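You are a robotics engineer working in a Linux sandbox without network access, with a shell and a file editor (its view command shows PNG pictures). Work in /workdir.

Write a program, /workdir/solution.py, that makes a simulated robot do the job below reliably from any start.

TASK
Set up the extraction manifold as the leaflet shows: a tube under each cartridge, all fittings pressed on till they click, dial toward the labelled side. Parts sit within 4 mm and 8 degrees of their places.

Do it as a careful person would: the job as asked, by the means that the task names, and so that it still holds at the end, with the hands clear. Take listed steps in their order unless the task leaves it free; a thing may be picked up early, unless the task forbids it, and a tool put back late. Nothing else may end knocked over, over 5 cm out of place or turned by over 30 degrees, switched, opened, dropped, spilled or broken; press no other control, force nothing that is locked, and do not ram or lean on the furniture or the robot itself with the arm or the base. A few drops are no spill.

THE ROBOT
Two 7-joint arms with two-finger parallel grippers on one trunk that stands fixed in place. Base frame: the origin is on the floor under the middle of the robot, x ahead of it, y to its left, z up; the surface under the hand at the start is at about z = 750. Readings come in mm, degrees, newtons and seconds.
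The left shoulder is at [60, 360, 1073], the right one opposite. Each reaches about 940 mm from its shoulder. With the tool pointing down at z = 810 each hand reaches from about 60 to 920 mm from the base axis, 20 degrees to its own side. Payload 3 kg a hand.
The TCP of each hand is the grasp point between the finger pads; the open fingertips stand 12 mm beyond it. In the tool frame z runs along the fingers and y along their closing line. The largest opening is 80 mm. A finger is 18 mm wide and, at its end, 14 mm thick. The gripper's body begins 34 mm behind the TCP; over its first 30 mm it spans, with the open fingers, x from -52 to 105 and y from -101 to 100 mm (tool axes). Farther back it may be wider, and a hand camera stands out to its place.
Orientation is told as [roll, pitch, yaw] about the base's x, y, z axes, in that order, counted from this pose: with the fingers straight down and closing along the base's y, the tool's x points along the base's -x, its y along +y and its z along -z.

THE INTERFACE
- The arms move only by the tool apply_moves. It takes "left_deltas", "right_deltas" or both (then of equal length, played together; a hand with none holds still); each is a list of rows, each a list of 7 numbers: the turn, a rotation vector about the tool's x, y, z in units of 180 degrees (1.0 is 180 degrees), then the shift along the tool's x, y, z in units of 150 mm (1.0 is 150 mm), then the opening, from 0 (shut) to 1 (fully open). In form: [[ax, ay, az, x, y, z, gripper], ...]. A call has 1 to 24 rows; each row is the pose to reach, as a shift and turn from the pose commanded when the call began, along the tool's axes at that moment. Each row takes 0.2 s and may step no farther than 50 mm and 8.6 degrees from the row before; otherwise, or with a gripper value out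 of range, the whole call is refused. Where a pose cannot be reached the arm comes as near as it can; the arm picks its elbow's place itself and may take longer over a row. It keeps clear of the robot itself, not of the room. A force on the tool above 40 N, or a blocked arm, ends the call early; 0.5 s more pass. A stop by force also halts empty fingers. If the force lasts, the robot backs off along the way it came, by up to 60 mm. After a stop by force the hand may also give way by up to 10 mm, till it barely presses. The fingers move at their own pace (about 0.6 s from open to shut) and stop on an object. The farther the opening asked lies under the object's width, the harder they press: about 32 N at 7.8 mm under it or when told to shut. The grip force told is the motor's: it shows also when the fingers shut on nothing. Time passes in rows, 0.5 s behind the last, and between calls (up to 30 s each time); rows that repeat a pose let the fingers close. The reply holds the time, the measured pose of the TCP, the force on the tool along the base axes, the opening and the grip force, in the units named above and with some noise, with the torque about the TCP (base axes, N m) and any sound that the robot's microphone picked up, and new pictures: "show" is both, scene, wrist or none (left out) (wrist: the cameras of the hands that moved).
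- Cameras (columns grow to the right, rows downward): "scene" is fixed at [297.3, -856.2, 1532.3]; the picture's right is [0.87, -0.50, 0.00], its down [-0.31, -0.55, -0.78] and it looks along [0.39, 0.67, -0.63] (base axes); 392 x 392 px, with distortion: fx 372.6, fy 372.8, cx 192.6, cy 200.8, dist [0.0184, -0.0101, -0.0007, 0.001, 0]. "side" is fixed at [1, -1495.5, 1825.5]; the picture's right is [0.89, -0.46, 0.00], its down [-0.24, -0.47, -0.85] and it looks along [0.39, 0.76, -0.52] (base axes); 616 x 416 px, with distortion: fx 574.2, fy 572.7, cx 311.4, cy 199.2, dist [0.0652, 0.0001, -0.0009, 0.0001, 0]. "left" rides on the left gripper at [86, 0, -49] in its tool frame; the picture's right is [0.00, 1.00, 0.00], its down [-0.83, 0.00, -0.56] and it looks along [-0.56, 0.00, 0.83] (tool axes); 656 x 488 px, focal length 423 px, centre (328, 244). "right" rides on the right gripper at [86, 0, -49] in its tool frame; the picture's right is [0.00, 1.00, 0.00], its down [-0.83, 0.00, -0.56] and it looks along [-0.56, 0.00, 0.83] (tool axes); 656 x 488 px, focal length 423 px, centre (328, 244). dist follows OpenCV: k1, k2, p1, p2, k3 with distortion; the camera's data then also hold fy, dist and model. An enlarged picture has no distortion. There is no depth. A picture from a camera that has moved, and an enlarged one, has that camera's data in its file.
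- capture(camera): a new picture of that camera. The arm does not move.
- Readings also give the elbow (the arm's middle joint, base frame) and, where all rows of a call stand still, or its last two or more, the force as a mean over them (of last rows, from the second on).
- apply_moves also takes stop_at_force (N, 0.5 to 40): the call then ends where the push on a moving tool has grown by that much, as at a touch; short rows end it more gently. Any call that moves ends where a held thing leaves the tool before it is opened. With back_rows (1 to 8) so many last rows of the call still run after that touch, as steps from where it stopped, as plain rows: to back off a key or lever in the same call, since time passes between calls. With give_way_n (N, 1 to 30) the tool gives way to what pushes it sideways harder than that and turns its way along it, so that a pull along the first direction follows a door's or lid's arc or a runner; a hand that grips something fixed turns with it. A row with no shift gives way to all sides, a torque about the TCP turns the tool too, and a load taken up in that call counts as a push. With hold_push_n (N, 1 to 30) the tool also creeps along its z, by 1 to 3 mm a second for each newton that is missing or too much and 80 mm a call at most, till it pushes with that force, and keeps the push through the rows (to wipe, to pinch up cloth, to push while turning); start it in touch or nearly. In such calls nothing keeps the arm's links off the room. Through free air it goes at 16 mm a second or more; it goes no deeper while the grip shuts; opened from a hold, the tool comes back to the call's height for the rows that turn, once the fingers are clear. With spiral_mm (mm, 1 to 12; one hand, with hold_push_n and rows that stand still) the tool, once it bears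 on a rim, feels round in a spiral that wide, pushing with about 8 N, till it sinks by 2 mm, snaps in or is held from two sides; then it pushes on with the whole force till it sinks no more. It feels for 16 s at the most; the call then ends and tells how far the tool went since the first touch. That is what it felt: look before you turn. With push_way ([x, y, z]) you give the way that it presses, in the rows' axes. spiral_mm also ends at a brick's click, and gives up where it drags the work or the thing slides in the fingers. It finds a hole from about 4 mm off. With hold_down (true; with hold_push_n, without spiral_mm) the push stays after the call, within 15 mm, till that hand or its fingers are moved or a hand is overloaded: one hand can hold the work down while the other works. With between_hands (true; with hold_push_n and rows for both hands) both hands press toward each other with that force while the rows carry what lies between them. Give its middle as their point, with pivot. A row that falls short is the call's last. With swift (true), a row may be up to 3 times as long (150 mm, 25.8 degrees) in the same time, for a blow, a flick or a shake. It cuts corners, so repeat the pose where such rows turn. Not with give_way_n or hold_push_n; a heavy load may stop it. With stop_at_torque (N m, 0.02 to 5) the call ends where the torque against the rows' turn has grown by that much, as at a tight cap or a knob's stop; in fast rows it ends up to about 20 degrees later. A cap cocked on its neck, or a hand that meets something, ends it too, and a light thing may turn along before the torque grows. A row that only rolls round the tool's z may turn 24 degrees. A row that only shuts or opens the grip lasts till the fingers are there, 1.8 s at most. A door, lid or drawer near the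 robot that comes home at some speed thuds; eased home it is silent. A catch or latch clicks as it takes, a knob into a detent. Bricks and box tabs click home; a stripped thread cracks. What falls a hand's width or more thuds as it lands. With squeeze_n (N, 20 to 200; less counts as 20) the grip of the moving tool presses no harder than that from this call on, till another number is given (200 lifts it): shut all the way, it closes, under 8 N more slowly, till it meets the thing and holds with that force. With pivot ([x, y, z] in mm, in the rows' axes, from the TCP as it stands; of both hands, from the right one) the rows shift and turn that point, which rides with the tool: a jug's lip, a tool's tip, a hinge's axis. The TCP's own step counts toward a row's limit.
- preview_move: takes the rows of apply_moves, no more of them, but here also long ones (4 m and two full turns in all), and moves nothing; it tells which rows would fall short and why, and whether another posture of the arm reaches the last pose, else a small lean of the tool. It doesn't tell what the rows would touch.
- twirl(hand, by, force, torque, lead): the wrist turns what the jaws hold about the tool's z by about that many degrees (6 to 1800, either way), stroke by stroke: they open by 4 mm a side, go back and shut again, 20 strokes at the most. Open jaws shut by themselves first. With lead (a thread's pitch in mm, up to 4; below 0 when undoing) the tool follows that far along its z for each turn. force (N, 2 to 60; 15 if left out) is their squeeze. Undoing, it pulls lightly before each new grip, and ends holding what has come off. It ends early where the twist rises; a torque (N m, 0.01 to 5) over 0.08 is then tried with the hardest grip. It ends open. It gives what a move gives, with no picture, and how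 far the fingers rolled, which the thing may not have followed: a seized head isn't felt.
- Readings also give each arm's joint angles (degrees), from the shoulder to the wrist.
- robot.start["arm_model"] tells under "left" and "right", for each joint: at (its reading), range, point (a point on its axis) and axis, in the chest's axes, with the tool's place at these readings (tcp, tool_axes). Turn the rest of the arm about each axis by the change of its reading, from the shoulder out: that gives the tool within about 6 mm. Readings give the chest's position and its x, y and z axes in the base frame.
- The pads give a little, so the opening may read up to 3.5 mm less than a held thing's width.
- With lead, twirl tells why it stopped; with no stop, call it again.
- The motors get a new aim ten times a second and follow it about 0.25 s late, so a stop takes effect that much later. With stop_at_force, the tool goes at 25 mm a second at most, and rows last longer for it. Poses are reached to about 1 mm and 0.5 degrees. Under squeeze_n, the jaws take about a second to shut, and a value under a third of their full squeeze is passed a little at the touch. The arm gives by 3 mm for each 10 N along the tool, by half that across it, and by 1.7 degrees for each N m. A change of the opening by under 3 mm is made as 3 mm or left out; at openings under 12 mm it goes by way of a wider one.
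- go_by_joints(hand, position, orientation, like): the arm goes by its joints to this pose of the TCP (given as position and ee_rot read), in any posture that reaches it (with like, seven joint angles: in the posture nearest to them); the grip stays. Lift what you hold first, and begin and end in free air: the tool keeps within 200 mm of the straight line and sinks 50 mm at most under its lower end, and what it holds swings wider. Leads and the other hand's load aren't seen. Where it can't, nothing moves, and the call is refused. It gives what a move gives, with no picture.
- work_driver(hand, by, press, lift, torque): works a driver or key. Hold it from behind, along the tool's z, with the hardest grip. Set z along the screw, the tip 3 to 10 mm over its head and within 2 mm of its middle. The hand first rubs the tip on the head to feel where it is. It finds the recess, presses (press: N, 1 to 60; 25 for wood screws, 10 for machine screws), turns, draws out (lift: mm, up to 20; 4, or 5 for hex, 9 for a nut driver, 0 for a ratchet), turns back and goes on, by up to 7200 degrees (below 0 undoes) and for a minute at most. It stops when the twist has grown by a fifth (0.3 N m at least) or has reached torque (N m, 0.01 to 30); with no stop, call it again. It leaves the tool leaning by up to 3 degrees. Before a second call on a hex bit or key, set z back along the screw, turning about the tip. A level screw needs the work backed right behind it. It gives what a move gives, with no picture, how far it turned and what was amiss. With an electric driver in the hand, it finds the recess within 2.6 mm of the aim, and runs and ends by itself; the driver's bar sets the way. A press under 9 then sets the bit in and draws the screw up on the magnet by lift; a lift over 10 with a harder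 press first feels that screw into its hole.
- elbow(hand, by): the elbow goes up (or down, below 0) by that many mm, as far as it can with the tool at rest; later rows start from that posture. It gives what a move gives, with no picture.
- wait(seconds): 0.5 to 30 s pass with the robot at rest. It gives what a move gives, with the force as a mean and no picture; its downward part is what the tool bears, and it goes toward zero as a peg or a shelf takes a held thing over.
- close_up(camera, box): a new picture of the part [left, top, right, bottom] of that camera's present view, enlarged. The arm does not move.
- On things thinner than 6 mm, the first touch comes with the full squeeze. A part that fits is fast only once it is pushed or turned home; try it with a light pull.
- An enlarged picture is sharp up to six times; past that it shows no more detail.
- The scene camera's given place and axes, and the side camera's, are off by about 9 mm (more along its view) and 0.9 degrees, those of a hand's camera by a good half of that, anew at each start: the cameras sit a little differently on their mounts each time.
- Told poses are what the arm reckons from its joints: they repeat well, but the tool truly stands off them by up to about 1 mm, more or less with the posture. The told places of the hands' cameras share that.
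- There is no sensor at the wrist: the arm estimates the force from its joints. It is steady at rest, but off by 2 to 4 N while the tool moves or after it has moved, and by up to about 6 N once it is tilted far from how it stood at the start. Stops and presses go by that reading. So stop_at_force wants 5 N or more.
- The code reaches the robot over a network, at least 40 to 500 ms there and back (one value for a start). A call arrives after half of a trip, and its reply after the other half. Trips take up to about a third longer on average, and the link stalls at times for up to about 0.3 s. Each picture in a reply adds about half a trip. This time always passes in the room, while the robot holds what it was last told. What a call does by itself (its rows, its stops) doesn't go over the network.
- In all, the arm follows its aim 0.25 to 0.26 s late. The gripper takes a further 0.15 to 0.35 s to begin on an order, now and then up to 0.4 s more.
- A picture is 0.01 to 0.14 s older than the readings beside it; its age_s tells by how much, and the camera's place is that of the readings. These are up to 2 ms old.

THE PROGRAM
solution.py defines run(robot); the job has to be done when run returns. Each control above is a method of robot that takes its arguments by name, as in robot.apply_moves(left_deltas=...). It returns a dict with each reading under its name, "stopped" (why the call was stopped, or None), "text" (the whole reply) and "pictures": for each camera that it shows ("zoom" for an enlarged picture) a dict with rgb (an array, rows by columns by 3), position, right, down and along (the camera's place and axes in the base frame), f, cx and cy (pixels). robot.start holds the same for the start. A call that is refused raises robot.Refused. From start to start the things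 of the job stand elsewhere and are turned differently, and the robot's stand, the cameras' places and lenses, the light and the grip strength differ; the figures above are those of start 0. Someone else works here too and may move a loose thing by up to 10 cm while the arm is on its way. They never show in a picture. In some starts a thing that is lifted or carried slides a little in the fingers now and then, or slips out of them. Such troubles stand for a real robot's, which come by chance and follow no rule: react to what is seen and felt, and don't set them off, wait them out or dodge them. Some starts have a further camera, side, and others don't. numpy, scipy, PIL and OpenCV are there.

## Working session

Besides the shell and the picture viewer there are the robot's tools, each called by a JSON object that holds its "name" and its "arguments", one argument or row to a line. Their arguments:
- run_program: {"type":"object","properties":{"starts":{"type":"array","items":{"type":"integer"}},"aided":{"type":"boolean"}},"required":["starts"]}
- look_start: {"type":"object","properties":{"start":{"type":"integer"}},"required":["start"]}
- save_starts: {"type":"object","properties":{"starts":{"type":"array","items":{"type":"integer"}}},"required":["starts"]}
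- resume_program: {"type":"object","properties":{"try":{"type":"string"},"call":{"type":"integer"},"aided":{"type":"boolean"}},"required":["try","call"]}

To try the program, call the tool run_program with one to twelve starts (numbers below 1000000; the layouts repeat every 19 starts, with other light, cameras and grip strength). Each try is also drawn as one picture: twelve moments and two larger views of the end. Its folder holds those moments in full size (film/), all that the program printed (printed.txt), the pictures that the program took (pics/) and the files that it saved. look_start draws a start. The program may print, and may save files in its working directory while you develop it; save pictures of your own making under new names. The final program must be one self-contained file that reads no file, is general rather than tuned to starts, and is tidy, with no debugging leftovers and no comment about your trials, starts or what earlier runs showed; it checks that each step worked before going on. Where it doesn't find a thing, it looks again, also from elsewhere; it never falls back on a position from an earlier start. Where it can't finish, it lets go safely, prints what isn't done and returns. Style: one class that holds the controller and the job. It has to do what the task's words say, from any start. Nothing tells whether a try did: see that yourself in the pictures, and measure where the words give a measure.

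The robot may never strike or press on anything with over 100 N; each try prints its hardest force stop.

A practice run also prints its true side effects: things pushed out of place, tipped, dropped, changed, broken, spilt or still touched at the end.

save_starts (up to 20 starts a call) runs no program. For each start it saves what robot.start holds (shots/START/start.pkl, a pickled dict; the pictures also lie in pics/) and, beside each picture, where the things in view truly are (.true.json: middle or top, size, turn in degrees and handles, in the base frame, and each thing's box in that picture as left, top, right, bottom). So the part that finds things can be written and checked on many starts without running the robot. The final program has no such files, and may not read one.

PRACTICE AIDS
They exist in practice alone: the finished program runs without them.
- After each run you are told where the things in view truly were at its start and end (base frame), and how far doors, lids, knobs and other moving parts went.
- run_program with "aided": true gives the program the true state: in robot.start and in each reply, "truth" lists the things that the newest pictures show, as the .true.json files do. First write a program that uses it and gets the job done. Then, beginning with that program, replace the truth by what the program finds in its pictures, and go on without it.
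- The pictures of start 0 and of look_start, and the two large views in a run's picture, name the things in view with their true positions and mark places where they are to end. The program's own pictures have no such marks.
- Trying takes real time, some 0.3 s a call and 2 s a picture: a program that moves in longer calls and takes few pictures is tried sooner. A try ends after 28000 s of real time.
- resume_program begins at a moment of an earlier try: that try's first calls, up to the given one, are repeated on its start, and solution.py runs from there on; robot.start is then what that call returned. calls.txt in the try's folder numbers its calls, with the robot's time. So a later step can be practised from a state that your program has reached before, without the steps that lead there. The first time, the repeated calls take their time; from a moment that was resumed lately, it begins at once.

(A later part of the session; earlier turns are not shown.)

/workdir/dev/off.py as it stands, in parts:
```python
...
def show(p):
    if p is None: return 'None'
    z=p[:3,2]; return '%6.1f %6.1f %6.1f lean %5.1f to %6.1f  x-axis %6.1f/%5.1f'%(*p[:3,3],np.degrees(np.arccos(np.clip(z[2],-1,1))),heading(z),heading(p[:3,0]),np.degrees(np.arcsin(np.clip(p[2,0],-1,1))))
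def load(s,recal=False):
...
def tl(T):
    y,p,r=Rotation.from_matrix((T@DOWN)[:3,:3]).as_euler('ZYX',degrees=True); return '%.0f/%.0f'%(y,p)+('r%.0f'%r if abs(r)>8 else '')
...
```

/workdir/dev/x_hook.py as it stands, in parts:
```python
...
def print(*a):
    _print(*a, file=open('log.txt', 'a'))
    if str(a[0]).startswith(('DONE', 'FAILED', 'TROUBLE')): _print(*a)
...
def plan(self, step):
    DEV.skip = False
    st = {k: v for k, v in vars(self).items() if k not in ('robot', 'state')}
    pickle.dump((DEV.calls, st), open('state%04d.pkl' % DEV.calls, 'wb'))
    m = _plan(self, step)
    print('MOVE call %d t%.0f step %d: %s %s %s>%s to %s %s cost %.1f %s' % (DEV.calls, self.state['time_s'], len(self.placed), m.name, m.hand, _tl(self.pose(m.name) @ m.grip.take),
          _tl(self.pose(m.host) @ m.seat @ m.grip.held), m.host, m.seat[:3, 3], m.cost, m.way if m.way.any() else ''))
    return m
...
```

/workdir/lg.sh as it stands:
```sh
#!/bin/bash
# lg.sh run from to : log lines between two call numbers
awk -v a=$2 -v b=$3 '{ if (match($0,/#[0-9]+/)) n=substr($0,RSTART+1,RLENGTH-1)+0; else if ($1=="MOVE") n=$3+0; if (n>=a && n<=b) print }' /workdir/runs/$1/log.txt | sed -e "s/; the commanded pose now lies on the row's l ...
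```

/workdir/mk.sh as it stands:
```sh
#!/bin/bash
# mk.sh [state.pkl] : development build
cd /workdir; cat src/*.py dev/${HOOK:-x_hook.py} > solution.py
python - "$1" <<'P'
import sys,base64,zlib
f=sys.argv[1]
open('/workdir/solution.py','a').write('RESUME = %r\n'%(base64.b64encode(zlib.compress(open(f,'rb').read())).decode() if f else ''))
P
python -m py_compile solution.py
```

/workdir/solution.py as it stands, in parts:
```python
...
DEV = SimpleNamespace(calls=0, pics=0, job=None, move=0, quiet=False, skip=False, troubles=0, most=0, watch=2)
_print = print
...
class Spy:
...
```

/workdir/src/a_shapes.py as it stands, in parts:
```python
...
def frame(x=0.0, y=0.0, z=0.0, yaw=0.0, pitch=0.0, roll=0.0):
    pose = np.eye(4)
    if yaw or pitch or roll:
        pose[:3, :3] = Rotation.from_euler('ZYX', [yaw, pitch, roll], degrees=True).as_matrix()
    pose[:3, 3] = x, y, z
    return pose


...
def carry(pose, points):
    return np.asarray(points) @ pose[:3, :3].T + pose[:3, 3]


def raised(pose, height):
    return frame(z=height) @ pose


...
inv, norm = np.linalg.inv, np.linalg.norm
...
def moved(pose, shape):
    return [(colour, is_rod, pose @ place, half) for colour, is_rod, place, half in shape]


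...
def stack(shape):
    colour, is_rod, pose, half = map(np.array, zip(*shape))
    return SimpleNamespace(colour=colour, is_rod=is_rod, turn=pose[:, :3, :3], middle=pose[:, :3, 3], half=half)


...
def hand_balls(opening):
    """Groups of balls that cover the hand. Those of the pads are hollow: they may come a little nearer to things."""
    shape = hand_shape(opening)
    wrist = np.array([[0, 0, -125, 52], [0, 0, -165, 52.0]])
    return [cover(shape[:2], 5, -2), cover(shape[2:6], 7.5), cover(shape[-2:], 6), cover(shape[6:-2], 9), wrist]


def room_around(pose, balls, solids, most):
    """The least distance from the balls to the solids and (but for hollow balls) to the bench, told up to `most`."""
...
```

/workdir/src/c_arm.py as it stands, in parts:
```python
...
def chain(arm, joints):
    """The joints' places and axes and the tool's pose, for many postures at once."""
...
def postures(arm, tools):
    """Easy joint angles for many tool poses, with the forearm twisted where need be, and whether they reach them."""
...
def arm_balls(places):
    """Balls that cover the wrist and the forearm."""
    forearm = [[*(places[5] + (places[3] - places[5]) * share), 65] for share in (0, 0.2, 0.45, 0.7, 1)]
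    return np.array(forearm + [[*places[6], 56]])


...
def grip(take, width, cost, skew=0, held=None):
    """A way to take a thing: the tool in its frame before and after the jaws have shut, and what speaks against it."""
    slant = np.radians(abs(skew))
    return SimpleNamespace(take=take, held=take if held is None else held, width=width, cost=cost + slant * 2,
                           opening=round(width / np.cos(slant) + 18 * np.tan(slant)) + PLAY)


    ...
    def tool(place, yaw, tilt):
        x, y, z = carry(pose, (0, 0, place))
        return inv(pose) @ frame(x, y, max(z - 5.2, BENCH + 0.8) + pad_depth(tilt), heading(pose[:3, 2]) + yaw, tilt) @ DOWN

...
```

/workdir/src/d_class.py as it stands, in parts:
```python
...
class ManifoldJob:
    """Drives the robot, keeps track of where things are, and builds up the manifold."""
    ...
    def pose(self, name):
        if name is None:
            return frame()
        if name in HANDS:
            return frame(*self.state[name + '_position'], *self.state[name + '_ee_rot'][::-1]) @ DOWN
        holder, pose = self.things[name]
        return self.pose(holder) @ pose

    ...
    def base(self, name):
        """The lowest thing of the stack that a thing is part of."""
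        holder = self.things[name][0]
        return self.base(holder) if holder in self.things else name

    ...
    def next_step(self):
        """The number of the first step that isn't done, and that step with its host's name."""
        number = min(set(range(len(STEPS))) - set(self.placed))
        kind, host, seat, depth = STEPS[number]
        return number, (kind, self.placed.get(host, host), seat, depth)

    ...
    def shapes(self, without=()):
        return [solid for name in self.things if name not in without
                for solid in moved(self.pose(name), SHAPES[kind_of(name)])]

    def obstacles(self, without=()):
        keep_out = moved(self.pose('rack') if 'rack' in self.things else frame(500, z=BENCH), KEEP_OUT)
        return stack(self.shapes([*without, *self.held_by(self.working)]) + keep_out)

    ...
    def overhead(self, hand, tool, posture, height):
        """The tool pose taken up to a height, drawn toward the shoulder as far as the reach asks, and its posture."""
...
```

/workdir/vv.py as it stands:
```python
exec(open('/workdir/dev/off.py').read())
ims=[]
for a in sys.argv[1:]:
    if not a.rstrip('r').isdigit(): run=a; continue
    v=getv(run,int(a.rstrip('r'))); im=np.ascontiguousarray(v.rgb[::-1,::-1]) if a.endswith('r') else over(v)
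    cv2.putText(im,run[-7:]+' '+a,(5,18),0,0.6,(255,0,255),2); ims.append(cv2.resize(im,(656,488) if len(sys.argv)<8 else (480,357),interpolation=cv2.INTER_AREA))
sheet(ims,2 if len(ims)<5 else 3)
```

View /workdir/v.png

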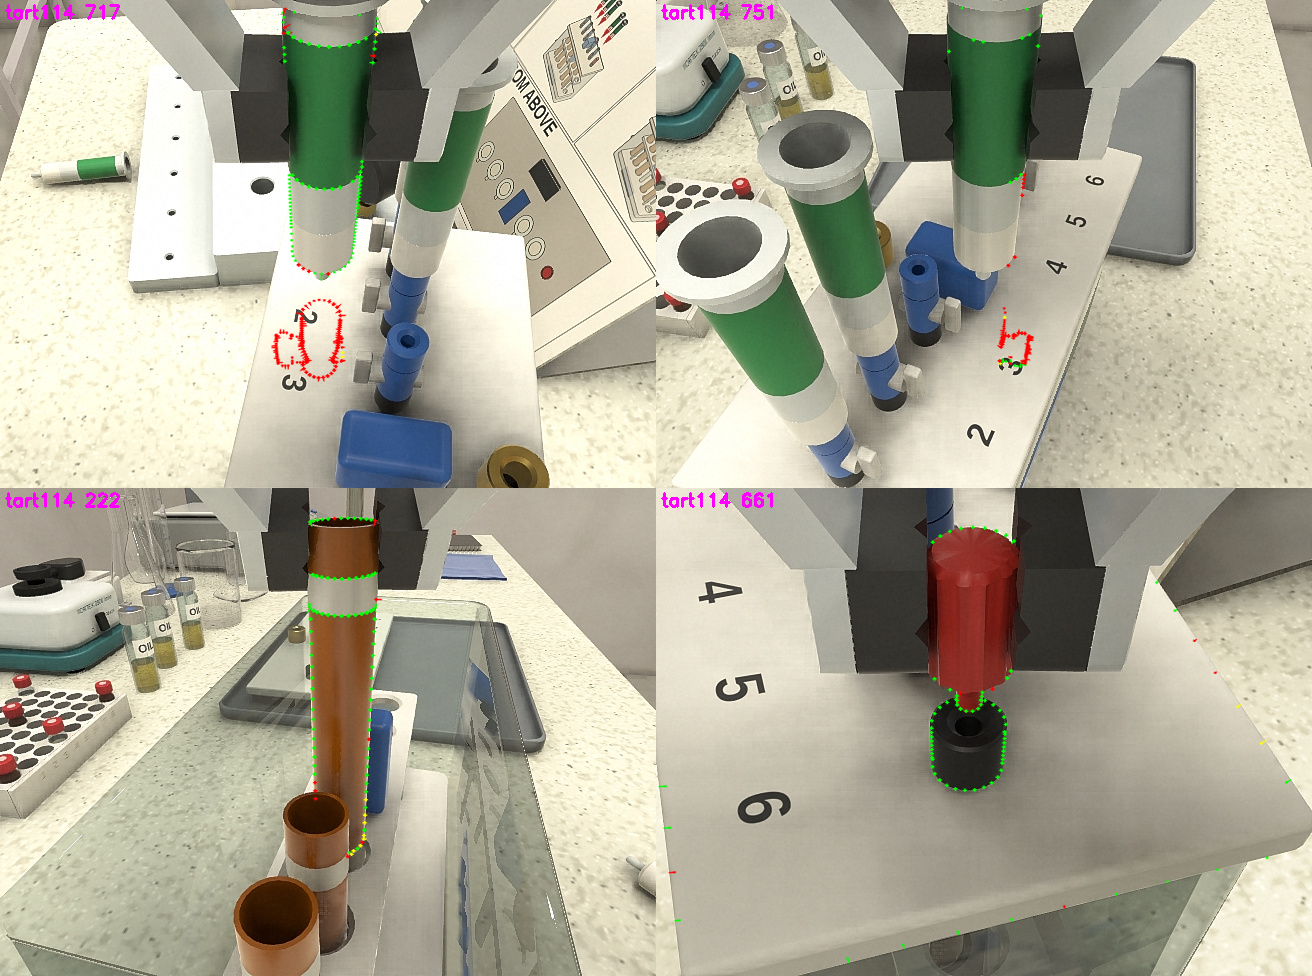

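```bash
cd /workdir; export OMP_NUM_THREADS=1 OPENBLAS_NUM_THREADS=1; for r in 103:16:42 104:545:568; do IFS=: read s a b <<<$r; W=190 ./lg.sh 019_start$s $a $b | grep -v ' sw p.*g0'; echo; done
```

```text
 found {'tube': 5, 'cartridge': 5, 'stopcock': 5, 'plug': 1, 'gauge': 1, 'rack': 1, 'tank': 1, 'lid': 1, 'carrier': 1}
MOVE call 16 t30 step 0: cartridge 4 right -117/51>-30/-35 to rack [ 68. 168. 4.] cost 2.7 
 #18 t34 r go_by n0 p[ 598.6 -271.3 806.4] F[-1.7 0. -2.8] o25.8 g0 
 #19 t35 r n1 p[ 598.4 -271.3 807.5] F[-1. -0.4 -3. ] o25.8 g0 
 fit v20 cartridge 0.71 d[-0.3 0.8 0.4] r[ 0.3 -0.2 0.4]
 #21 t37 r n3 p[ 610.5 -245.1 784.5] F[-2.4 -1.5 -1.6] o25.8 g0 
 #22 t39 r n5 {F10} p[ 619.9 -229.5 769.1] F[-1.3 -1.1 -2.1] o25.8 g0 
 #23 t40 r n1 p[ 619.8 -229.7 769.1] F[-1.5 -1.1 -2.1] o14.1 g39 
 #24 t42 r n6 sw p[ 619.3 -229.8 929.2] F[-0.5 0.5 -2.6] o14.1 g39 
 #25 t46 r go_by n0 p[721.4 107.1 929.3] F[-1. -1.2 -2.7] o14.1 g39 
 #26 t47 r n2 p[721.5 105.7 888.9] F[-1.2 -1.8 -2.2] o14.1 g39 
 fit v27 cartridge 0.76 d[-0.8 0.3 -0.3] r[0.2 0.8 0.3]
 fit v27 rack 0.51 d[ 1. -0.4 0. ] r[-0. 0. 0.1]
 #28 t50 r n5 p[722.7 106.1 846.9] F[-1.2 -0.5 0. ] o14.1 g40 
 fit v29 cartridge 0.81 d[-0.7 0.4 0.7] r[0.1 0.2 0. ]
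 fit v29 rack 0.56 d[ 1.2 -0.5 0.3] r[-0. 0. -0.]
 #30 t51 r n3 p[723.6 106. 839.7] F[-1.1 -1.5 -0.5] o14.1 g39 
 #31 t53 r n5 {F12} p[723.2 106.5 832.6] F[-1.1 -0.8 -1.5] o14.1 g39 stopped in row 5: FORCE 
 #32 t54 r n2 p[723. 106.9 832.2] F[-4.3 -1.8 7.5] o14.1 g40 
 #33 t56 r n2 p[723.4 103.8 852. ] F[-1.3 -1.2 -1.9] o14.1 g39 
TROUBLE step 0 call 33 the cartridge does not go in
 #34 t57 r n1 p[723.5 104.2 852.4] F[-1.1 -1.2 -2. ] o14.1 g39 
 #35 t59 r n8 sw p[721.3 143.5 888. ] F[-1.3 -1.2 -1.2] o14.1 g39 
 fit v36 cartridge 0.80 d[-0.5 0.4 -0.1] r[ 0.3 0.5 -0.3]
 fit v36 rack 0.50 d[1.5 0.3 0.1] r[-0. 0. 0.]
 #37 t61 r n5 p[723. 144.7 846.7] F[-1.5 -0.9 -2. ] o14.1 g39 
 fit v38 cartridge 0.79 d[-1. -0.2 0.3] r[-0.2 0.6 0.1]
 fit v38 rack 0.56 d[1.5 0.6 0.3] r[ 0. 0. -0.]
 #39 t63 r n3 p[721.8 144.1 839.8] F[-0.8 -0.5 -1.1] o14.1 g39 
 #40 t65 r n5 {F12} p[722. 144.6 832.2] F[-1.5 -1.1 -2.1] o14.1 g39 stopped in row 4: FORCE 
 #41 t66 r n2 p[722.1 144.1 824.3] F[-1.7 -1.5 -2.6] o14.1 g39 
 #42 t67 r n2 p[722. 144.8 859.1] F[-1.3 -0.2 -1.9] o14.1 g39 
TROUBLE step 0 call 42 the cartridge does not go in

 #545 t897 r n8 p[454.2 9.4 807. ] F[ 1.4 4.3 -0.7] o25.4 g0 
 fit v546 cartridge 0.77 d[-1.2 -0.9 0.3] r[-0.2 -0.3 -0.1]
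 #547 t899 r n3 p[475.1 -6.1 786.3] F[-0.1 3. -1.9] o25.4 g0 
 #548 t900 r n5 {F10} p[492.1 -18.4 770. ] F[ 0.3 4.1 -0.9] o25.4 g0 
 #549 t902 r n1 p[492.1 -18.3 770.7] F[ 0.2 2.5 -1.5] o14.0 g39 
 #550 t904 r n6 sw p[491.7 -18.6 905.7] F[ 0.7 4. -0.4] o14.0 g40 
 #551 t908 r go_by n0 p[623.7 -74.8 905.6] F[ 1.4 2.5 -1.6] o13.9 g40 
 #552 t909 r n1 p[622.5 -74.2 887.5] F[ 0.6 4.3 -1.3] o13.9 g40 
 fit v553 cartridge 0.65 d[-0.8 -0.8 0.6] r[-0.6 0.3 0.5]
 fit v553 rack 0.39 d[0.5 0. 0.1] r[ 0. 0. -0.]
 #554 t911 r n5 p[625. -75.1 845.2] F[0.7 3.2 0.6] o13.9 g40 
 fit v555 cartridge 0.72 d[-0.4 0.8 0.1] r[ 0.9 0.4 -1. ]
 fit v555 rack 0.40 d[ 0.8 -0. 0.1] r[ 0. 0. -0.]
 #556 t912 r n3 p[624.8 -74.7 837.1] F[0. 2.4 0.4] o13.9 g40 
 #557 t914 r n5 {F12} p[625.3 -73.9 830.6] F[ 0. 2.3 -1.7] o13.9 g41 stopped in row 4: FORCE 
 #558 t915 r n2 p[624.6 -74.1 823.9] F[ 1.3 2.9 -3.1] o13.9 g40 
 #559 t916 r n2 p[625.1 -75. 856.6] F[ 0.7 2.9 -0.9] o13.9 g40 
TROUBLE step 14 call 559 the cartridge does not go in
 #560 t917 r n1 p[625.1 -75. 856.7] F[-0.2 2.4 -1.7] o13.9 g40 
 #561 t922 r n18 sw p[626.1 17.1 886.7] F[ 1. 2.5 -0.7] o13.9 g40 
 fit v562 cartridge 0.64 d[-0.7 -0.2 -0.3] r[-0.1 0.8 0.6]
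 fit v562 rack 0.34 d[-0.4 -0.4 -0. ] r[-0. -0. -0.]
 #563 t924 r n5 p[626.5 16.4 844.7] F[1.3 1.9 1.8] o13.9 g40 
 fit v564 cartridge 0.70 d[-0.6 0.2 0.2] r[0.1 0.4 0.1]
 fit v564 rack 0.37 d[ 0.2 -1. 0. ] r[-0. 0. 0.]
 #565 t925 r n3 p[626.1 16.6 837.5] F[-0.7 1.4 -0.4] o13.9 g40 
 #566 t927 r n5 {F12} p[626.3 16.4 830.2] F[ 0. 1.7 -0.3] o13.9 g40 stopped in row 4: FORCE 
 #567 t928 r n2 p[626.3 16.1 823.9] F[ 0.5 1.9 -1. ] o13.9 g40 
 #568 t929 r n2 p[626. 16.2 856.2] F[ 0.4 1.9 -2.7] o13.9 g40 
TROUBLE step 14 call 568 the cartridge does not go in
```

```bash
cd /workdir; export OMP_NUM_THREADS=1 OPENBLAS_NUM_THREADS=1; W=190 ./lg.sh 019_start104 228 256 | grep -v ' sw p.*g0'; python vv.py 019_start104 $(W=190 ./lg.sh 019_start104 228 256 | grep 'fit.*stopc' | awk '{print substr($2,2)}' | tail -5 | head -4)
```

```text
 #229 t378 l go_by n0 p[ 329.5 479.7 1100. ] F[ 0.8 -0.1 0.3] o21.6 g0 
 #230 t379 l n1 p[ 330.7 480. 1099.9] F[ 1. -0.3 0.4] o21.6 g0 
 fit v232 stopcock 0.85 d[-0. 1.4 0.1] r[ 0.3 0.1 -1.2]
 #233 t384 r n3 p[ 562.9 -117.1 818.9] F[ 0.2 1.5 -0.1] o21.8 g0 
 #234 t386 r n5 {F10} p[ 562.1 -116.6 792.8] F[-1.4 0.6 -1.3] o21.8 g0 
 #235 t387 r n1 p[ 562.1 -116.6 793. ] F[-1.2 0.7 -1.2] o11.2 g40 
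 #236 t392 r n23 sw p[ 670.2 -248.1 947.8] F[ 0.1 1.4 -0.2] o11.2 g40 
 fit v237 stopcock 0.82 d[-0. -0.4 2.5] r[ -0.3 -0.4 -41.6]
MOVE call 237 t392 step 8: stopcock 1 right 132/0>87/-1 to rack [0. 0. 5.] cost 0.1 
 #238 t394 r n3 sw p[ 669.7 -248.3 992.4] F[ 1.3 0.8 -1.1] o11.2 g40 
 #239 t396 r go_by n0 p[ 562.6 -116.5 993.1] F[-0.2 -0.6 -1.3] o11.2 g40 
 #240 t398 r n6 p[ 562.7 -116.2 841.9] F[ 0. 1.4 -2. ] o11.2 g40 
 fit v241 stopcock 0.76 d[ 0.3 -0.3 0.9] r[-0.5 -0.2 3. ]
 fit v241 rack 0.78 d[-0.3 -0.1 0.1] r[ 0. -0. 0.1]
 #242 t401 r n5 p[ 562.1 -116.2 801.8] F[-1.5 -0.2 -0.3] o11.2 g40 
 fit v243 stopcock 0.82 d[ 0.1 -0.5 -0.5] r[-0.9 -0. -1.6]
 fit v243 rack 0.71 d[-0.3 -0.1 0.2] r[ 0. -0. 0.1]
 #244 t402 r n3 p[ 562.1 -116.5 793.6] F[ 0.9 -1.6 -1.7] o11.2 g40 
 #245 t403 r n1 p[ 561.9 -116.3 792.7] F[-3.2 -3.4 8.7] o11.2 g40 
 #246 t404 r n1 p[ 561.4 -116. 807.1] F[-1.2 1. -0.7] o11.2 g40 
TROUBLE step 8 call 246 the stopcock does not go in
 #247 t405 r n1 p[ 561.2 -115.9 807.8] F[-0.5 2.6 -1.3] o11.2 g40 
 #248 t408 r n8 sw p[ 562.9 -115.7 842.5] F[-0.2 1.6 0.6] o11.2 g40 
 fit v249 stopcock 0.76 d[-0.3 -0.2 -0.1] r[-0.5 0.3 -1.6]
 fit v249 rack 0.66 d[-0.8 0.7 -0. ] r[-0. 0. -0.1]
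 #250 t410 r n5 p[ 561.3 -115.3 801.7] F[0. 2. 0.1] o11.2 g40 
 fit v251 stopcock 0.79 d[ 0.1 -0.2 -0.1] r[-0.3 0.1 1.4]
 fit v251 rack 0.68 d[-0.8 0.8 -0.1] r[-0. 0. -0.1]
 #252 t411 r n3 p[ 561.2 -115.9 792.6] F[-1.3 -1. 1.4] o11.2 g40 
 #253 t412 r n1 p[ 561.2 -116. 792.5] F[-5.1 -2.1 9.4] o11.2 g40 
 #254 t413 r n1 p[ 561.7 -114.8 808.5] F[-0.6 0.9 -1.2] o11.2 g39 
TROUBLE step 8 call 254 the stopcock does not go in
 #255 t414 r n1 p[ 561.7 -114.8 808.7] F[-0.9 1.1 -1.2] o11.2 g40 
 #256 t417 r n12 sw p[ 474.9 -415.4 873.4] F[-1.3 0.7 -0.2] o11.2 g40 
```

View /workdir/v.png

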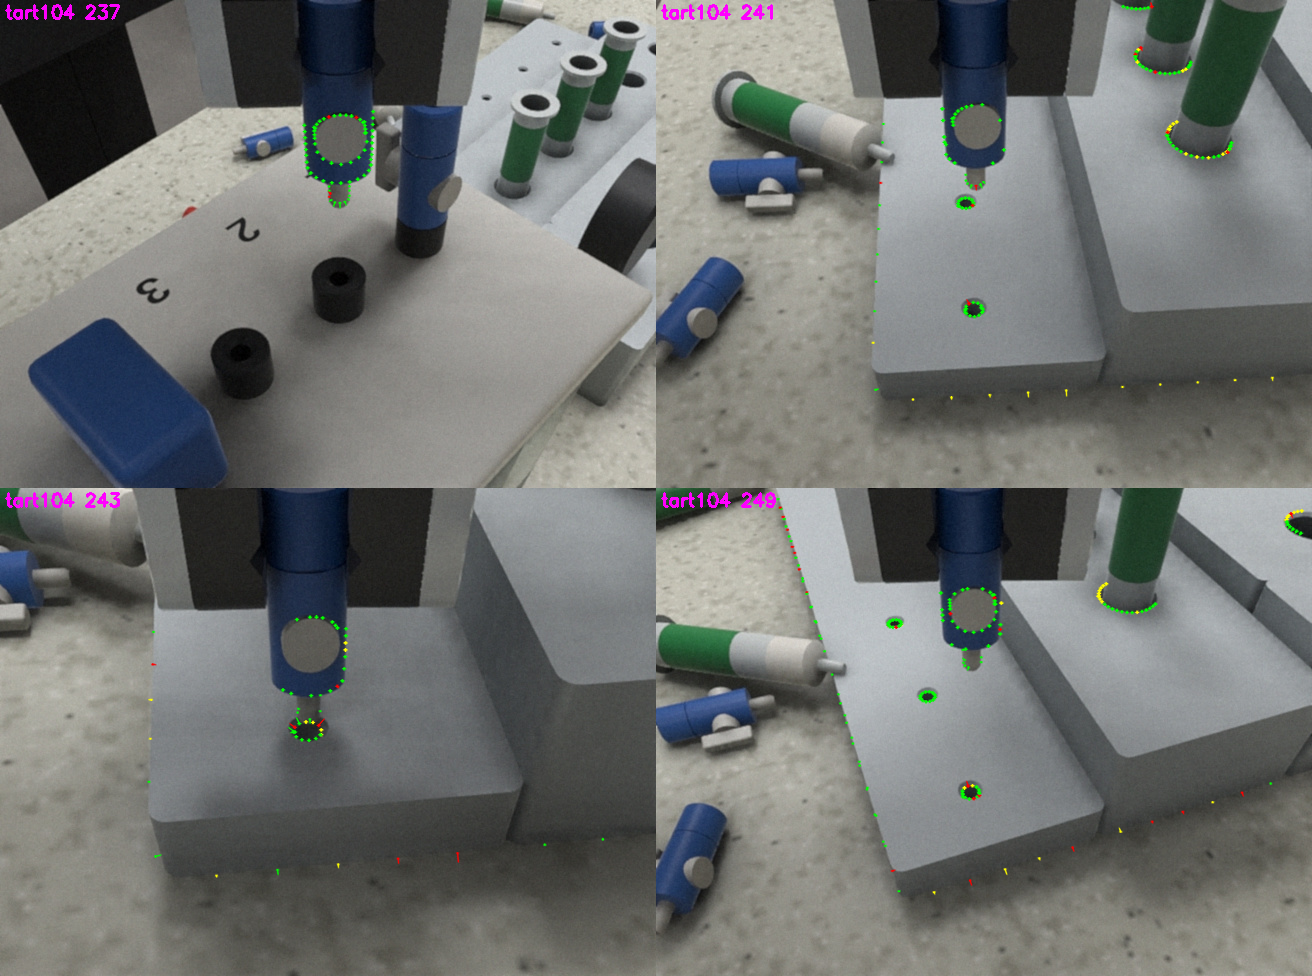

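```bash
cd /workdir; export OMP_NUM_THREADS=1 OPENBLAS_NUM_THREADS=1; W=190 ./lg.sh 019_start104 205 228 | grep -v ' sw p.*g0'; python vv.py 019_start104 232 237 411 $(W=190 ./lg.sh 019_start104 205 228 | grep 'fit.*stopc' | awk '{print substr($2,2)}' | tail -1)
```

```text
 #205 t340 r n4 p[ 672.2 -220.6 965.7] F[-0.7 0.1 -0.3] o21.8 g0 
 fit v206 stopcock 0.85 d[-0.3 0.5 0.2] r[ 0. -0.6 0.8]
MOVE call 206 t340 step 8: stopcock 1 left 109/51>-20/-39 to rack [0. 0. 5.] cost 1.6 
 #209 t349 l go_by n0 p[629.2 242.5 803.4] F[ 0. 3.4 -0.6] o21.8 g0 
 #210 t350 l n1 p[629.1 243. 803. ] F[-0.1 3.3 -0.4] o21.8 g0 
 fit v211 stopcock 0.79 d[-1.5 0.6 -0. ] r[ 0.3 -0.6 -0.1]
 #212 t351 l n3 p[637.2 217.1 780.9] F[0.1 1.7 0. ] o21.8 g0 
 #213 t353 l n5 {F10} p[643.6 199.2 765.2] F[-1.3 3. -0.7] o21.8 g0 
 #214 t354 l n1 p[643.5 199.2 765.4] F[-1.7 2.9 0.1] o10.7 g40 
 #215 t356 l n6 sw p[643.1 199. 925.1] F[ 0.1 2.8 -1.5] o10.7 g40 
 #216 t360 l go_by n0 p[ 554.2 -112.7 925.3] F[ 0.5 -0.5 -0.4] o10.7 g40 
 #217 t362 l n3 p[ 552.7 -112. 842.8] F[-0.1 -0.6 -0.3] o10.7 g40 
 fit v218 stopcock 0.78 d[ 0.3 0. -1.4] r[ 0.4 0.8 -8.4]
MOVE call 218 t362 step 8: stopcock 1 left -19/-39>-26/-40 to rack [0. 0. 5.] cost 0.5 
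 #219 t364 l n7 sw p[ 553.5 -111.9 843.9] F[ 0.1 0.2 -0.3] o10.7 g40 
 fit v220 stopcock 0.83 d[-0.3 0.3 -0.1] r[ 0.4 0.3 -1.1]
 fit v220 rack 0.54 d[-0.5 -1.4 0. ] r[ 0. -0. -0.]
 #221 t366 l n5 p[ 552.9 -112.7 803.2] F[ 0.2 0.1 -0.4] o10.7 g40 
 fit v222 stopcock 0.85 d[-0.6 0.5 0.5] r[0.3 0.4 0.8]
 fit v222 rack 0.52 d[-0.5 -1.4 0.1] r[ 0. 0. -0.]
 #223 t368 l n3 p[ 553.3 -113.4 794.8] F[ 0.6 -0.2 -0.2] o10.7 g40 
 #224 t369 l n1 p[ 553.3 -113. 791.9] F[-0.8 0.8 3.9] o10.7 g40 
 #225 t371 l n1 p[ 553.2 -113. 791.9] F[ 0.1 -0.3 -0.5] o21.6 g0 
 #226 t372 l n4 p[ 553. -112.6 834.7] F[ 0.5 -0.3 -1.1] o21.6 g0 
 fit v227 stopcock 0.82 d[-0.2 -2.3 0.5] r[-0.1 -0.1 -0.1]
MOVE call 227 t372 step 8: stopcock 1 right -0/-0>132/0 to lid [ 0. 53. 20.] cost 0.5 
```

View /workdir/v.png

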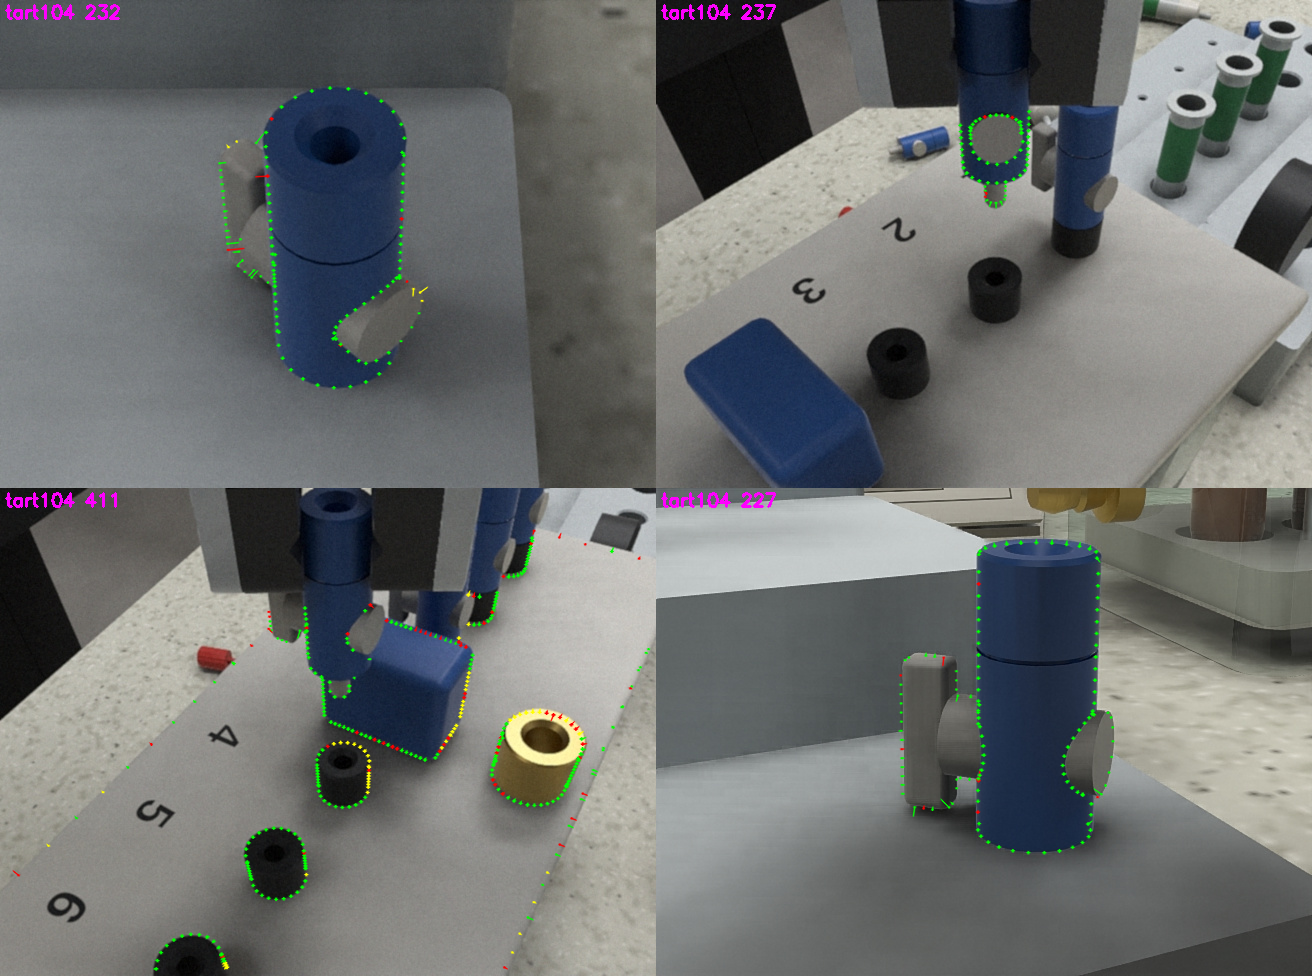

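```bash
cd /workdir; export OMP_NUM_THREADS=1 OPENBLAS_NUM_THREADS=1; cp -r src src_019; W=190 ./lg.sh 019_start114 691 702; cat > t75.py <<'E'
exec(open('/workdir/dev/off.py').read())
c,st=pickle.load(open('runs/019_start114/state0691.pkl','rb'))
job=ManifoldJob.__new__(ManifoldJob); vars(job).update(st); job.state=pickle.load(open(sorted(glob.glob('runs/019_start114/survey*'))[-1],'rb'))[2]
m=job.plan(job.next_step()[1]); tool=job.pose(m.name)@m.grip.take; arm=job.arms[m.hand]
print(tl(tool),tool[:3,3],show(job.pose('tank')))
j,r=postures(arm,tool[None]); print(j)
P,A,T=chain(arm,j); P,A=P[0],A[0]
print('places',P[3:],'axes',A[3:]); print('in tool',carry(inv(tool),P[4:]),A[4:]@tool[:3,:3])
solids=job.obstacles([m.name])
for nm,b in (('old',arm_balls(P)),('wrist',np.c_[carry(tool,[[0,0,-210],[0,0,-255],[0,-58,-132]]),[55,45,32]]),('bulge',np.r_[P[5]+80*A[5],55][None]),('bulge-',np.r_[P[5]-80*A[5],55][None])):
    print(nm,[round(room_around(frame(),x[None],solids,80)) for x in b])
print('hand',[round(room_around(tool,g,solids,80)) for g in hand_balls(26)])
E
python t75.py
```

```text
MOVE call 691 t1089 step 15: cartridge 4 right 125/51>0/-35 to rack [68. 42. 4.] cost 1.2 
 #692 t1090 r n2 sw p[ 748.6 -147. 1032.2] F[-1.3 -1.2 -0.9] o25.3 g0 
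 #693 t1093 r go_by n0 p[ 549.5 -170.6 1032.9] F[ 4.2 -0.8 -2.2] o25.3 g0 
 #694 t1095 r n8 p[ 547.9 -170.3 807.7] F[ 1. -2.7 -2.1] o25.3 g0 
 fit v695 cartridge 0.79 d[-1.2 -0.7 0. ] r[-0. -0. 0.2]
 #696 t1096 r n3 p[ 563.6 -194.8 785.9] F[ 2.3 -0.4 -0.5] o25.3 g0 
 #697 t1098 r n5 {F10} p[ 574.5 -208.6 770.2] F[ 3.1 -0.3 -2. ] o25.3 g0 
 #698 t1099 r n1 p[ 574.4 -208.6 770.2] F[ 3.1 -0.2 -2. ] o14.1 g30 
 #699 t1101 r n4 sw p[ 574.8 -208.5 855.4] F[ 3.2 -0.4 -3. ] o14.1 g30 
 #700 t1105 r go_by n0 p[721.9 25.2 888.5] F[ 1. -1.9 -2. ] o14.1 g30 
 #701 t1106 r n1 p[721.9 25.4 889.7] F[ 1.3 -1.8 -2.1] o14.1 g30 
 fit v702 cartridge 0.80 d[ 0.1 -0.3 -0.4] r[-0.2 0.2 0.2]
 fit v702 rack 0.45 d[ 0.8 -0.9 0. ] r[-0. 0. -0.]
125/51 [ 575.91 -208.68  770.1 ]  745.4 -202.5  749.7 lean   0.0 to  153.5  x-axis   -4.3/  0.0
[[ 30.4   34.98  -2.85 122.87 -78.41  50.19 -28.9 ]]
places [[ 276.41 -237.68 1284.46]
 [ 476.18 -141.65  960.13]
 [ 476.18 -141.65  960.13]
 [ 530.96 -145.28  833.03]] axes [[-0.47  0.88 -0.03]
 [ 0.35  0.15 -0.93]
 [-0.89 -0.26 -0.38]
 [ 0.45 -0.63 -0.63]]
in tool [[  76.94   42.49 -206.94]
 [  76.94   42.49 -206.94]
 [  -0.01   -0.06 -100.  ]] [[-0.67 -0.37  0.64]
 [-0.48  0.88 -0.  ]
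 [-0.   -0.    1.  ]]
old [80, 80, 80, 80, 80, 27]
wrist [80, 80, 71]
bulge [80]
bulge- [80]
hand [80, 16, 80, 11, 47]
```

```bash
cd /workdir; export OMP_NUM_THREADS=1 OPENBLAS_NUM_THREADS=1; cat >> t75.py <<'E'
goal=job.pose('rack')@raised(m.seat,74.5)@m.grip.held
j2,_=postures(arm,goal[None]); up,first=job.overhead(m.hand,raised(tool,10),j[0],855)
print(first,j2)
for s in np.linspace(0,1,13):
    P,A,T=chain(arm,(first+(j2[0]-first)*s)[None]); P,A,T=P[0],A[0],T[0]
    print('%.2f'%s,T[:3,3].round(),tl(T),P[5].round(),*[[round(room_around(frame(),x[None],solids,99)) for x in b] for b in (arm_balls(P),np.c_[carry(T,[[0,0,-210],[0,0,-255],[0,-58,-132]]),[55,45,32]],np.r_[P[5]+80*A[5],55][None])],[round(room_around(T,g,solids,99)) for g in hand_balls(14)])
E
python t75.py | tail -14; grep -n -E '^ *(69[0-9]|70[0-2])\b' runs/019_start114/calls.txt | cut -c1-260
```

```text
[ 29.82  22.57  -1.85 127.95 -73.3   52.81 -37.69] [[ 41.66  42.21 -13.77  94.83 -34.5   16.66  64.42]]
0.00 [ 576. -209.  855.] 125/51 [ 464. -144. 1039.] [99, 99, 99, 99, 99, 99] [99, 99, 99] [99] [97, 98, 99, 57, 99]
0.08 [ 586. -191.  851.] 109/46r-13 [ 476. -138. 1039.] [99, 99, 99, 99, 99, 99] [99, 99, 99] [99] [88, 88, 99, 48, 99]
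0.17 [ 597. -172.  847.] 96/40r-22 [ 486. -131. 1038.] [99, 99, 99, 99, 99, 97] [99, 99, 99] [99] [79, 79, 99, 38, 99]
0.25 [ 609. -153.  845.] 85/32r-28 [ 497. -124. 1038.] [99, 99, 99, 99, 99, 87] [99, 99, 99] [99] [70, 70, 99, 29, 99]
0.33 [ 621. -134.  844.] 75/23r-32 [ 507. -117. 1037.] [99, 99, 99, 99, 99, 78] [99, 99, 99] [99] [58, 59, 99, 31, 99]
0.42 [ 634. -114.  845.] 67/14r-34 [ 517. -110. 1037.] [99, 99, 99, 99, 99, 69] [99, 99, 94] [99] [47, 48, 99, 33, 93]
0.50 [647. -94. 847.] 60/5r-34 [ 526. -103. 1037.] [99, 99, 99, 99, 99, 63] [99, 99, 88] [99] [35, 37, 99, 33, 88]
0.58 [660. -74. 850.] 52/-4r-33 [ 535.  -96. 1036.] [99, 99, 99, 99, 99, 60] [99, 99, 84] [99] [27, 28, 99, 31, 86]
0.67 [673. -54. 855.] 44/-12r-30 [ 544.  -88. 1036.] [99, 99, 99, 99, 99, 61] [99, 99, 82] [99] [30, 29, 99, 28, 87]
0.75 [685. -34. 861.] 35/-20r-25 [ 552.  -80. 1036.] [99, 99, 99, 99, 99, 65] [99, 99, 82] [99] [40, 36, 99, 28, 91]
0.83 [698. -14. 869.] 25/-27r-19 [ 559.  -72. 1036.] [99, 99, 99, 99, 99, 73] [99, 99, 84] [99] [56, 50, 99, 31, 98]
0.92 [710.   6. 878.] 13/-32r-10 [ 566.  -63. 1036.] [99, 99, 99, 99, 99, 84] [99, 99, 88] [99] [65, 67, 99, 35, 99]
1.00 [722.  25. 888.] 0/-35 [ 572.  -55. 1036.] [99, 99, 99, 99, 99, 96] [99, 99, 94] [99] [63, 76, 99, 38, 99]
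690:690 1088.7 s apply_moves
691:691 1088.8 s close_up
692:692 1090.3 s apply_moves
693:693 1092.8 s go_by_joints
694:694 1095.0 s apply_moves
695:695 1095.1 s close_up
696:696 1096.4 s apply_moves
697:697 1098.2 s apply_moves
698:698 1099.4 s apply_moves
699:699 1100.8 s apply_moves
700:700 1105.3 s go_by_joints
701:701 1106.1 s apply_moves
702:702 1106.2 s close_up
```

```bash
cd /workdir; export OMP_NUM_THREADS=1 OPENBLAS_NUM_THREADS=1; ./mk.sh runs/019_start114/state0691.pkl; cat >> solution.py <<'E'
_ga = Spy.__getattr__
def _g(self, what):
    f = _ga(self, what)
    def call(**kw):
        r = f(**kw)
        if what in ('apply_moves', 'go_by_joints'):
            T = self.robot.capture(camera='scene')['truth']
            T = T['things'] if isinstance(T, dict) else T
            _print(DEV.calls, what, np.array(r['right_joint angles']), [(t['centre'], t['yaw']) for t in T if 'tank' in t['name'] or 'manifold lid' in t['name']])
            if DEV.calls > 701: raise KeyboardInterrupt('end')
        return r
    return call
Spy.__getattr__ = _g
E
```

```text
(no output)
```

{"name": "resume_program", "arguments": {
  "try": "019_start114",
  "call": 691,
  "aided": true
}}

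```text
start 114: the program ran to its end; ended at 1109 s after 22 calls; force stops 0; side effects: spe cartridge0 is still touched; picture: runs/021_start114/film.png
truly, at the start (base frame, mm): glass manifold tank middle [772.0, -186.0, 811.0], turned -94.0 degrees; white tube carrier middle [681.0, -486.0, 805.0], turned -93.0 degrees; white manifold lid middle [796.0, -493.0, 775.0], turned -93.0 degrees; amber test tube middle [796.0, 194.0, 804.0], turned -90.0 degrees; amber test tube middle [796.0, 152.0, 804.0], turned -90.0 degrees; amber test tube middle [796.0, 110.0, 804.0], turned -90.0 degrees; amber test tube middle [796.0, 68.0, 804.0], turned -90.0 degrees; amber test tube middle [796.0, 26.0, 804.0], turned -90.0 degrees; blue stopcock middle [662.0, 274.0, 755.0], turned 30.0 degrees; green sorbent cartridge middle [587.0, -226.0, 759.0], turned -54.0 degrees; blue stopcock middle [595.0, 26.0, 755.0], turned -19.0 degrees; green sorbent cartridge middle [587.0, 83.0, 759.0], turned -179.0 degrees; blue stopcock middle [622.0, 159.0, 755.0], turned 12.0 degrees; green sorbent cartridge middle [730.0, 110.0, 792.0], turned -90.0 degrees; blue stopcock middle [637.0, -124.0, 755.0], turned 107.0 degrees; green sorbent cartridge middle [730.0, 68.0, 792.0], turned -90.0 degrees
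truly, at the end (base frame, mm): glass manifold tank middle [767.0, -200.0, 811.0], turned -104.0 degrees; white tube carrier middle [765.0, -211.0, 809.0], turned -104.0 degrees; white manifold lid middle [766.0, -212.0, 885.0], turned -104.0 degrees; amber test tube middle [752.0, -263.0, 812.0], turned -62.0 degrees; amber test tube middle [760.0, -236.0, 812.0], turned -59.0 degrees; amber test tube middle [771.0, -187.0, 812.0], turned -30.0 degrees; amber test tube middle [778.0, -160.0, 812.0], turned -57.0 degrees; amber test tube middle [785.0, -133.0, 812.0], turned -73.0 degrees; blue stopcock middle [750.0, -262.0, 903.0], turned -105.0 degrees; green sorbent cartridge middle [731.0, 26.0, 825.0], turned -179.0 degrees; blue stopcock middle [775.0, -160.0, 903.0], turned -103.0 degrees; green sorbent cartridge middle [587.0, 83.0, 759.0], turned -179.0 degrees; blue stopcock middle [757.0, -236.0, 903.0], turned -101.0 degrees; green sorbent cartridge middle [730.0, 109.0, 792.0], turned -90.0 degrees; blue stopcock middle [768.0, -187.0, 903.0], turned -103.0 degrees; green sorbent cartridge middle [779.0, -160.0, 950.0], turned -104.0 degrees
692 apply_moves [ 23.1  30.3  -9.1  83.1  11.1  62.3 -60.5] [([744.0, -192.0, 811.0], -94.0), ([745.0, -202.0, 885.0], -94.0)]
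693 go_by_joints [ 35.9   1.3  -0.4 129.1 -58.1  66.1 -56.6] [([744.0, -192.0, 811.0], -94.0), ([745.0, -202.0, 885.0], -94.0)]
694 apply_moves [ 35.2  29.1  -1.8 125.8 -72.2  53.7 -31.6] [([744.0, -192.0, 811.0], -94.0), ([745.0, -202.0, 885.0], -94.0)]
696 apply_moves [ 33.5  32.1  -3.6 124.9 -75.7  51.  -29.9] [([744.0, -192.0, 811.0], -94.0), ([745.0, -202.0, 885.0], -94.0)]
697 apply_moves [ 32.3  34.9  -4.9 123.2 -78.   49.1 -28.8] [([744.0, -192.0, 811.0], -94.0), ([745.0, -202.0, 885.0], -94.0)]
698 apply_moves [ 32.3  34.9  -4.9 123.2 -78.   49.1 -28.8] [([744.0, -192.0, 811.0], -94.0), ([745.0, -202.0, 885.0], -94.0)]
699 apply_moves [ 31.7  22.4  -3.9 128.3 -73.1  52.  -37.6] [([744.0, -192.0, 811.0], -94.0), ([745.0, -202.0, 885.0], -94.0)]
700 go_by_joints [ 42.5  42.3 -14.8  95.2 -33.2  15.7  63.6] [([767.0, -200.0, 811.0], -104.0), ([766.0, -212.0, 885.0], -104.0)]
701 apply_moves [ 42.6  42.3 -14.8  94.9 -33.   16.7  63.6] [([767.0, -200.0, 811.0], -104.0), ([766.0, -212.0, 885.0], -104.0)]
703 apply_moves [ 43.4  47.3 -16.4  93.2 -33.5  13.6  66. ] [([767.0, -200.0, 811.0], -104.0), ([766.0, -212.0, 885.0], -104.0)]
FAILED step 15 KeyboardInterrupt('end')
```

```bash
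cd /workdir; export OMP_NUM_THREADS=1 OPENBLAS_NUM_THREADS=1; cat > t75.py <<'E'
exec(open('/workdir/dev/off.py').read())
c,st=pickle.load(open('runs/019_start114/state0691.pkl','rb'))
job=ManifoldJob.__new__(ManifoldJob); vars(job).update(st); job.state=pickle.load(open(sorted(glob.glob('runs/019_start114/survey*'))[-1],'rb'))[2]
arm=job.arms['right']
solids=stack(job.shapes([n for n in job.things if job.base(n)!='tank']))
a=np.array([ 31.7 ,22.4,-3.9,128.3,-73.1,52.,-37.6]); b=np.array([42.5,42.3,-14.8,95.2,-33.2,15.7,63.6])
for mode in (0,1):
  for s in np.linspace(0,1,11):
    q=a+(b-a)*s if mode==0 else a+np.clip(b-a,-s*101.2,s*101.2)
    P,A,T=chain(arm,q[None]); P,A,T=P[0],A[0],T[0]
    print('%.2f'%s,T[:3,3].round(),tl(T),P[5].round(),*[[round(room_around(frame(z=1000),x[None],stack(moved(frame(z=1000),job.shapes([n for n in job.things if job.base(n)!='tank']))),199)) for x in b_] for b_ in (arm_balls(P)[[0,5]],np.c_[carry(T,[[0,0,-210],[0,0,-255],[0,-58,-132]]),[55,45,32]],np.r_[P[5]+80*A[5],55][None])],[round(room_around(raised(T,1000),g,stack(moved(frame(z=1000),job.shapes([n for n in job.things if job.base(n)!='tank']))),199)) for g in hand_balls(14)])
E
python t75.py; ls runs/021_start114/film runs/021_start114/pics | tail -32 | tr '\n' ' '
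```

```text
0.00 [ 575. -209.  855.] 125/51 [ 463. -146. 1039.] [199, 118] [195, 199, 122] [199] [98, 99, 121, 58, 139]
0.10 [ 588. -188.  850.] 106/45r-15 [ 477. -138. 1039.] [199, 106] [185, 199, 111] [199] [87, 87, 118, 47, 127]
0.20 [ 601. -165.  846.] 91/37r-25 [ 490. -129. 1038.] [190, 94] [176, 199, 105] [199] [76, 76, 116, 34, 115]
0.30 [ 616. -142.  845.] 79/27r-31 [ 502. -121. 1037.] [178, 82] [170, 199, 102] [199] [64, 65, 114, 30, 104]
0.40 [ 630. -118.  845.] 69/16r-34 [ 514. -113. 1037.] [167, 71] [166, 199, 96] [199] [50, 51, 113, 33, 95]
0.50 [646. -94. 847.] 60/5r-34 [ 525. -104. 1036.] [156, 63] [159, 199, 89] [199] [36, 38, 113, 34, 89]
0.60 [662. -70. 851.] 51/-6r-32 [ 536.  -95. 1036.] [147, 60] [154, 197, 84] [199] [27, 28, 107, 31, 87]
0.70 [677. -46. 857.] 41/-16r-28 [ 546.  -85. 1035.] [138, 63] [152, 195, 82] [197] [33, 32, 104, 28, 89]
0.80 [693. -22. 866.] 29/-24r-22 [ 555.  -76. 1035.] [131, 70] [151, 195, 83] [190] [49, 44, 104, 29, 95]
0.90 [708.   2. 876.] 16/-31r-12 [ 563.  -66. 1034.] [126, 81] [152, 195, 87] [184] [72, 63, 112, 35, 105]
1.00 [722.  26. 888.] 0/-35 [ 571.  -55. 1034.] [122, 96] [155, 197, 94] [180] [98, 86, 131, 37, 114]
0.00 [ 575. -209.  855.] 125/51 [ 463. -146. 1039.] [199, 118] [195, 199, 122] [199] [98, 99, 121, 58, 139]
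0.10 [ 610. -157.  817.] 104/42r-17 [ 498. -118. 1008.] [176, 82] [157, 199, 84] [199] [67, 68, 84, 20, 100]
0.20 [641. -98. 774.] 90/26r-26 [528. -95. 969.] [133, 58] [130, 178, 60] [196] [42, 43, 68, 5, 74]
0.30 [704.  -7. 853.] 78/1r-34 [ 563.  -63. 1019.] [124, 69] [153, 195, 99] [176] [75, 72, 39, 63, 92]
0.40 [721.  26. 888.] 66/-17r-32 [ 571.  -55. 1034.] [122, 96] [155, 197, 96] [180] [103, 99, 51, 62, 114]
0.50 [721.  26. 888.] 57/-22r-28 [ 571.  -55. 1034.] [122, 96] [155, 197, 90] [180] [101, 96, 62, 53, 114]
0.60 [721.  26. 888.] 47/-26r-24 [ 571.  -55. 1034.] [122, 96] [155, 197, 86] [180] [99, 92, 76, 46, 114]
0.70 [721.  26. 888.] 36/-30r-19 [ 571.  -55. 1034.] [122, 96] [155, 197, 85] [180] [97, 89, 91, 46, 114]
0.80 [722.  26. 888.] 25/-33r-13 [ 571.  -55. 1034.] [122, 96] [155, 197, 86] [180] [97, 86, 106, 48, 114]
0.90 [722.  26. 888.] 13/-35 [ 571.  -55. 1034.] [122, 96] [155, 197, 89] [180] [97, 86, 119, 39, 114]
1.00 [722.  26. 888.] 0/-35 [ 571.  -55. 1034.] [122, 96] [155, 197, 94] [180] [98, 86, 131, 37, 114]
08_1049s.png 09_1097s.png 10_1102s.png 11_1109s.png  runs/021_start114/pics: 745_zoom.json 745_zoom.png 747_scene.json 747_scene.png 749_scene.json 749_scene.png 751_scene.json 751_scene.png 752_zoom.json 752_zoom.png 754_scene.json 754_scene.png 756_scene.json 756_scene.png 758_scene.json 758_scene.png 760_scene.json 760_scene.png 762_scene.json 762_scene.png 764_scene.json 764_scene.png 765_zoom.json 765_zoom.png 767_scene.json 767_scene.png 
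```

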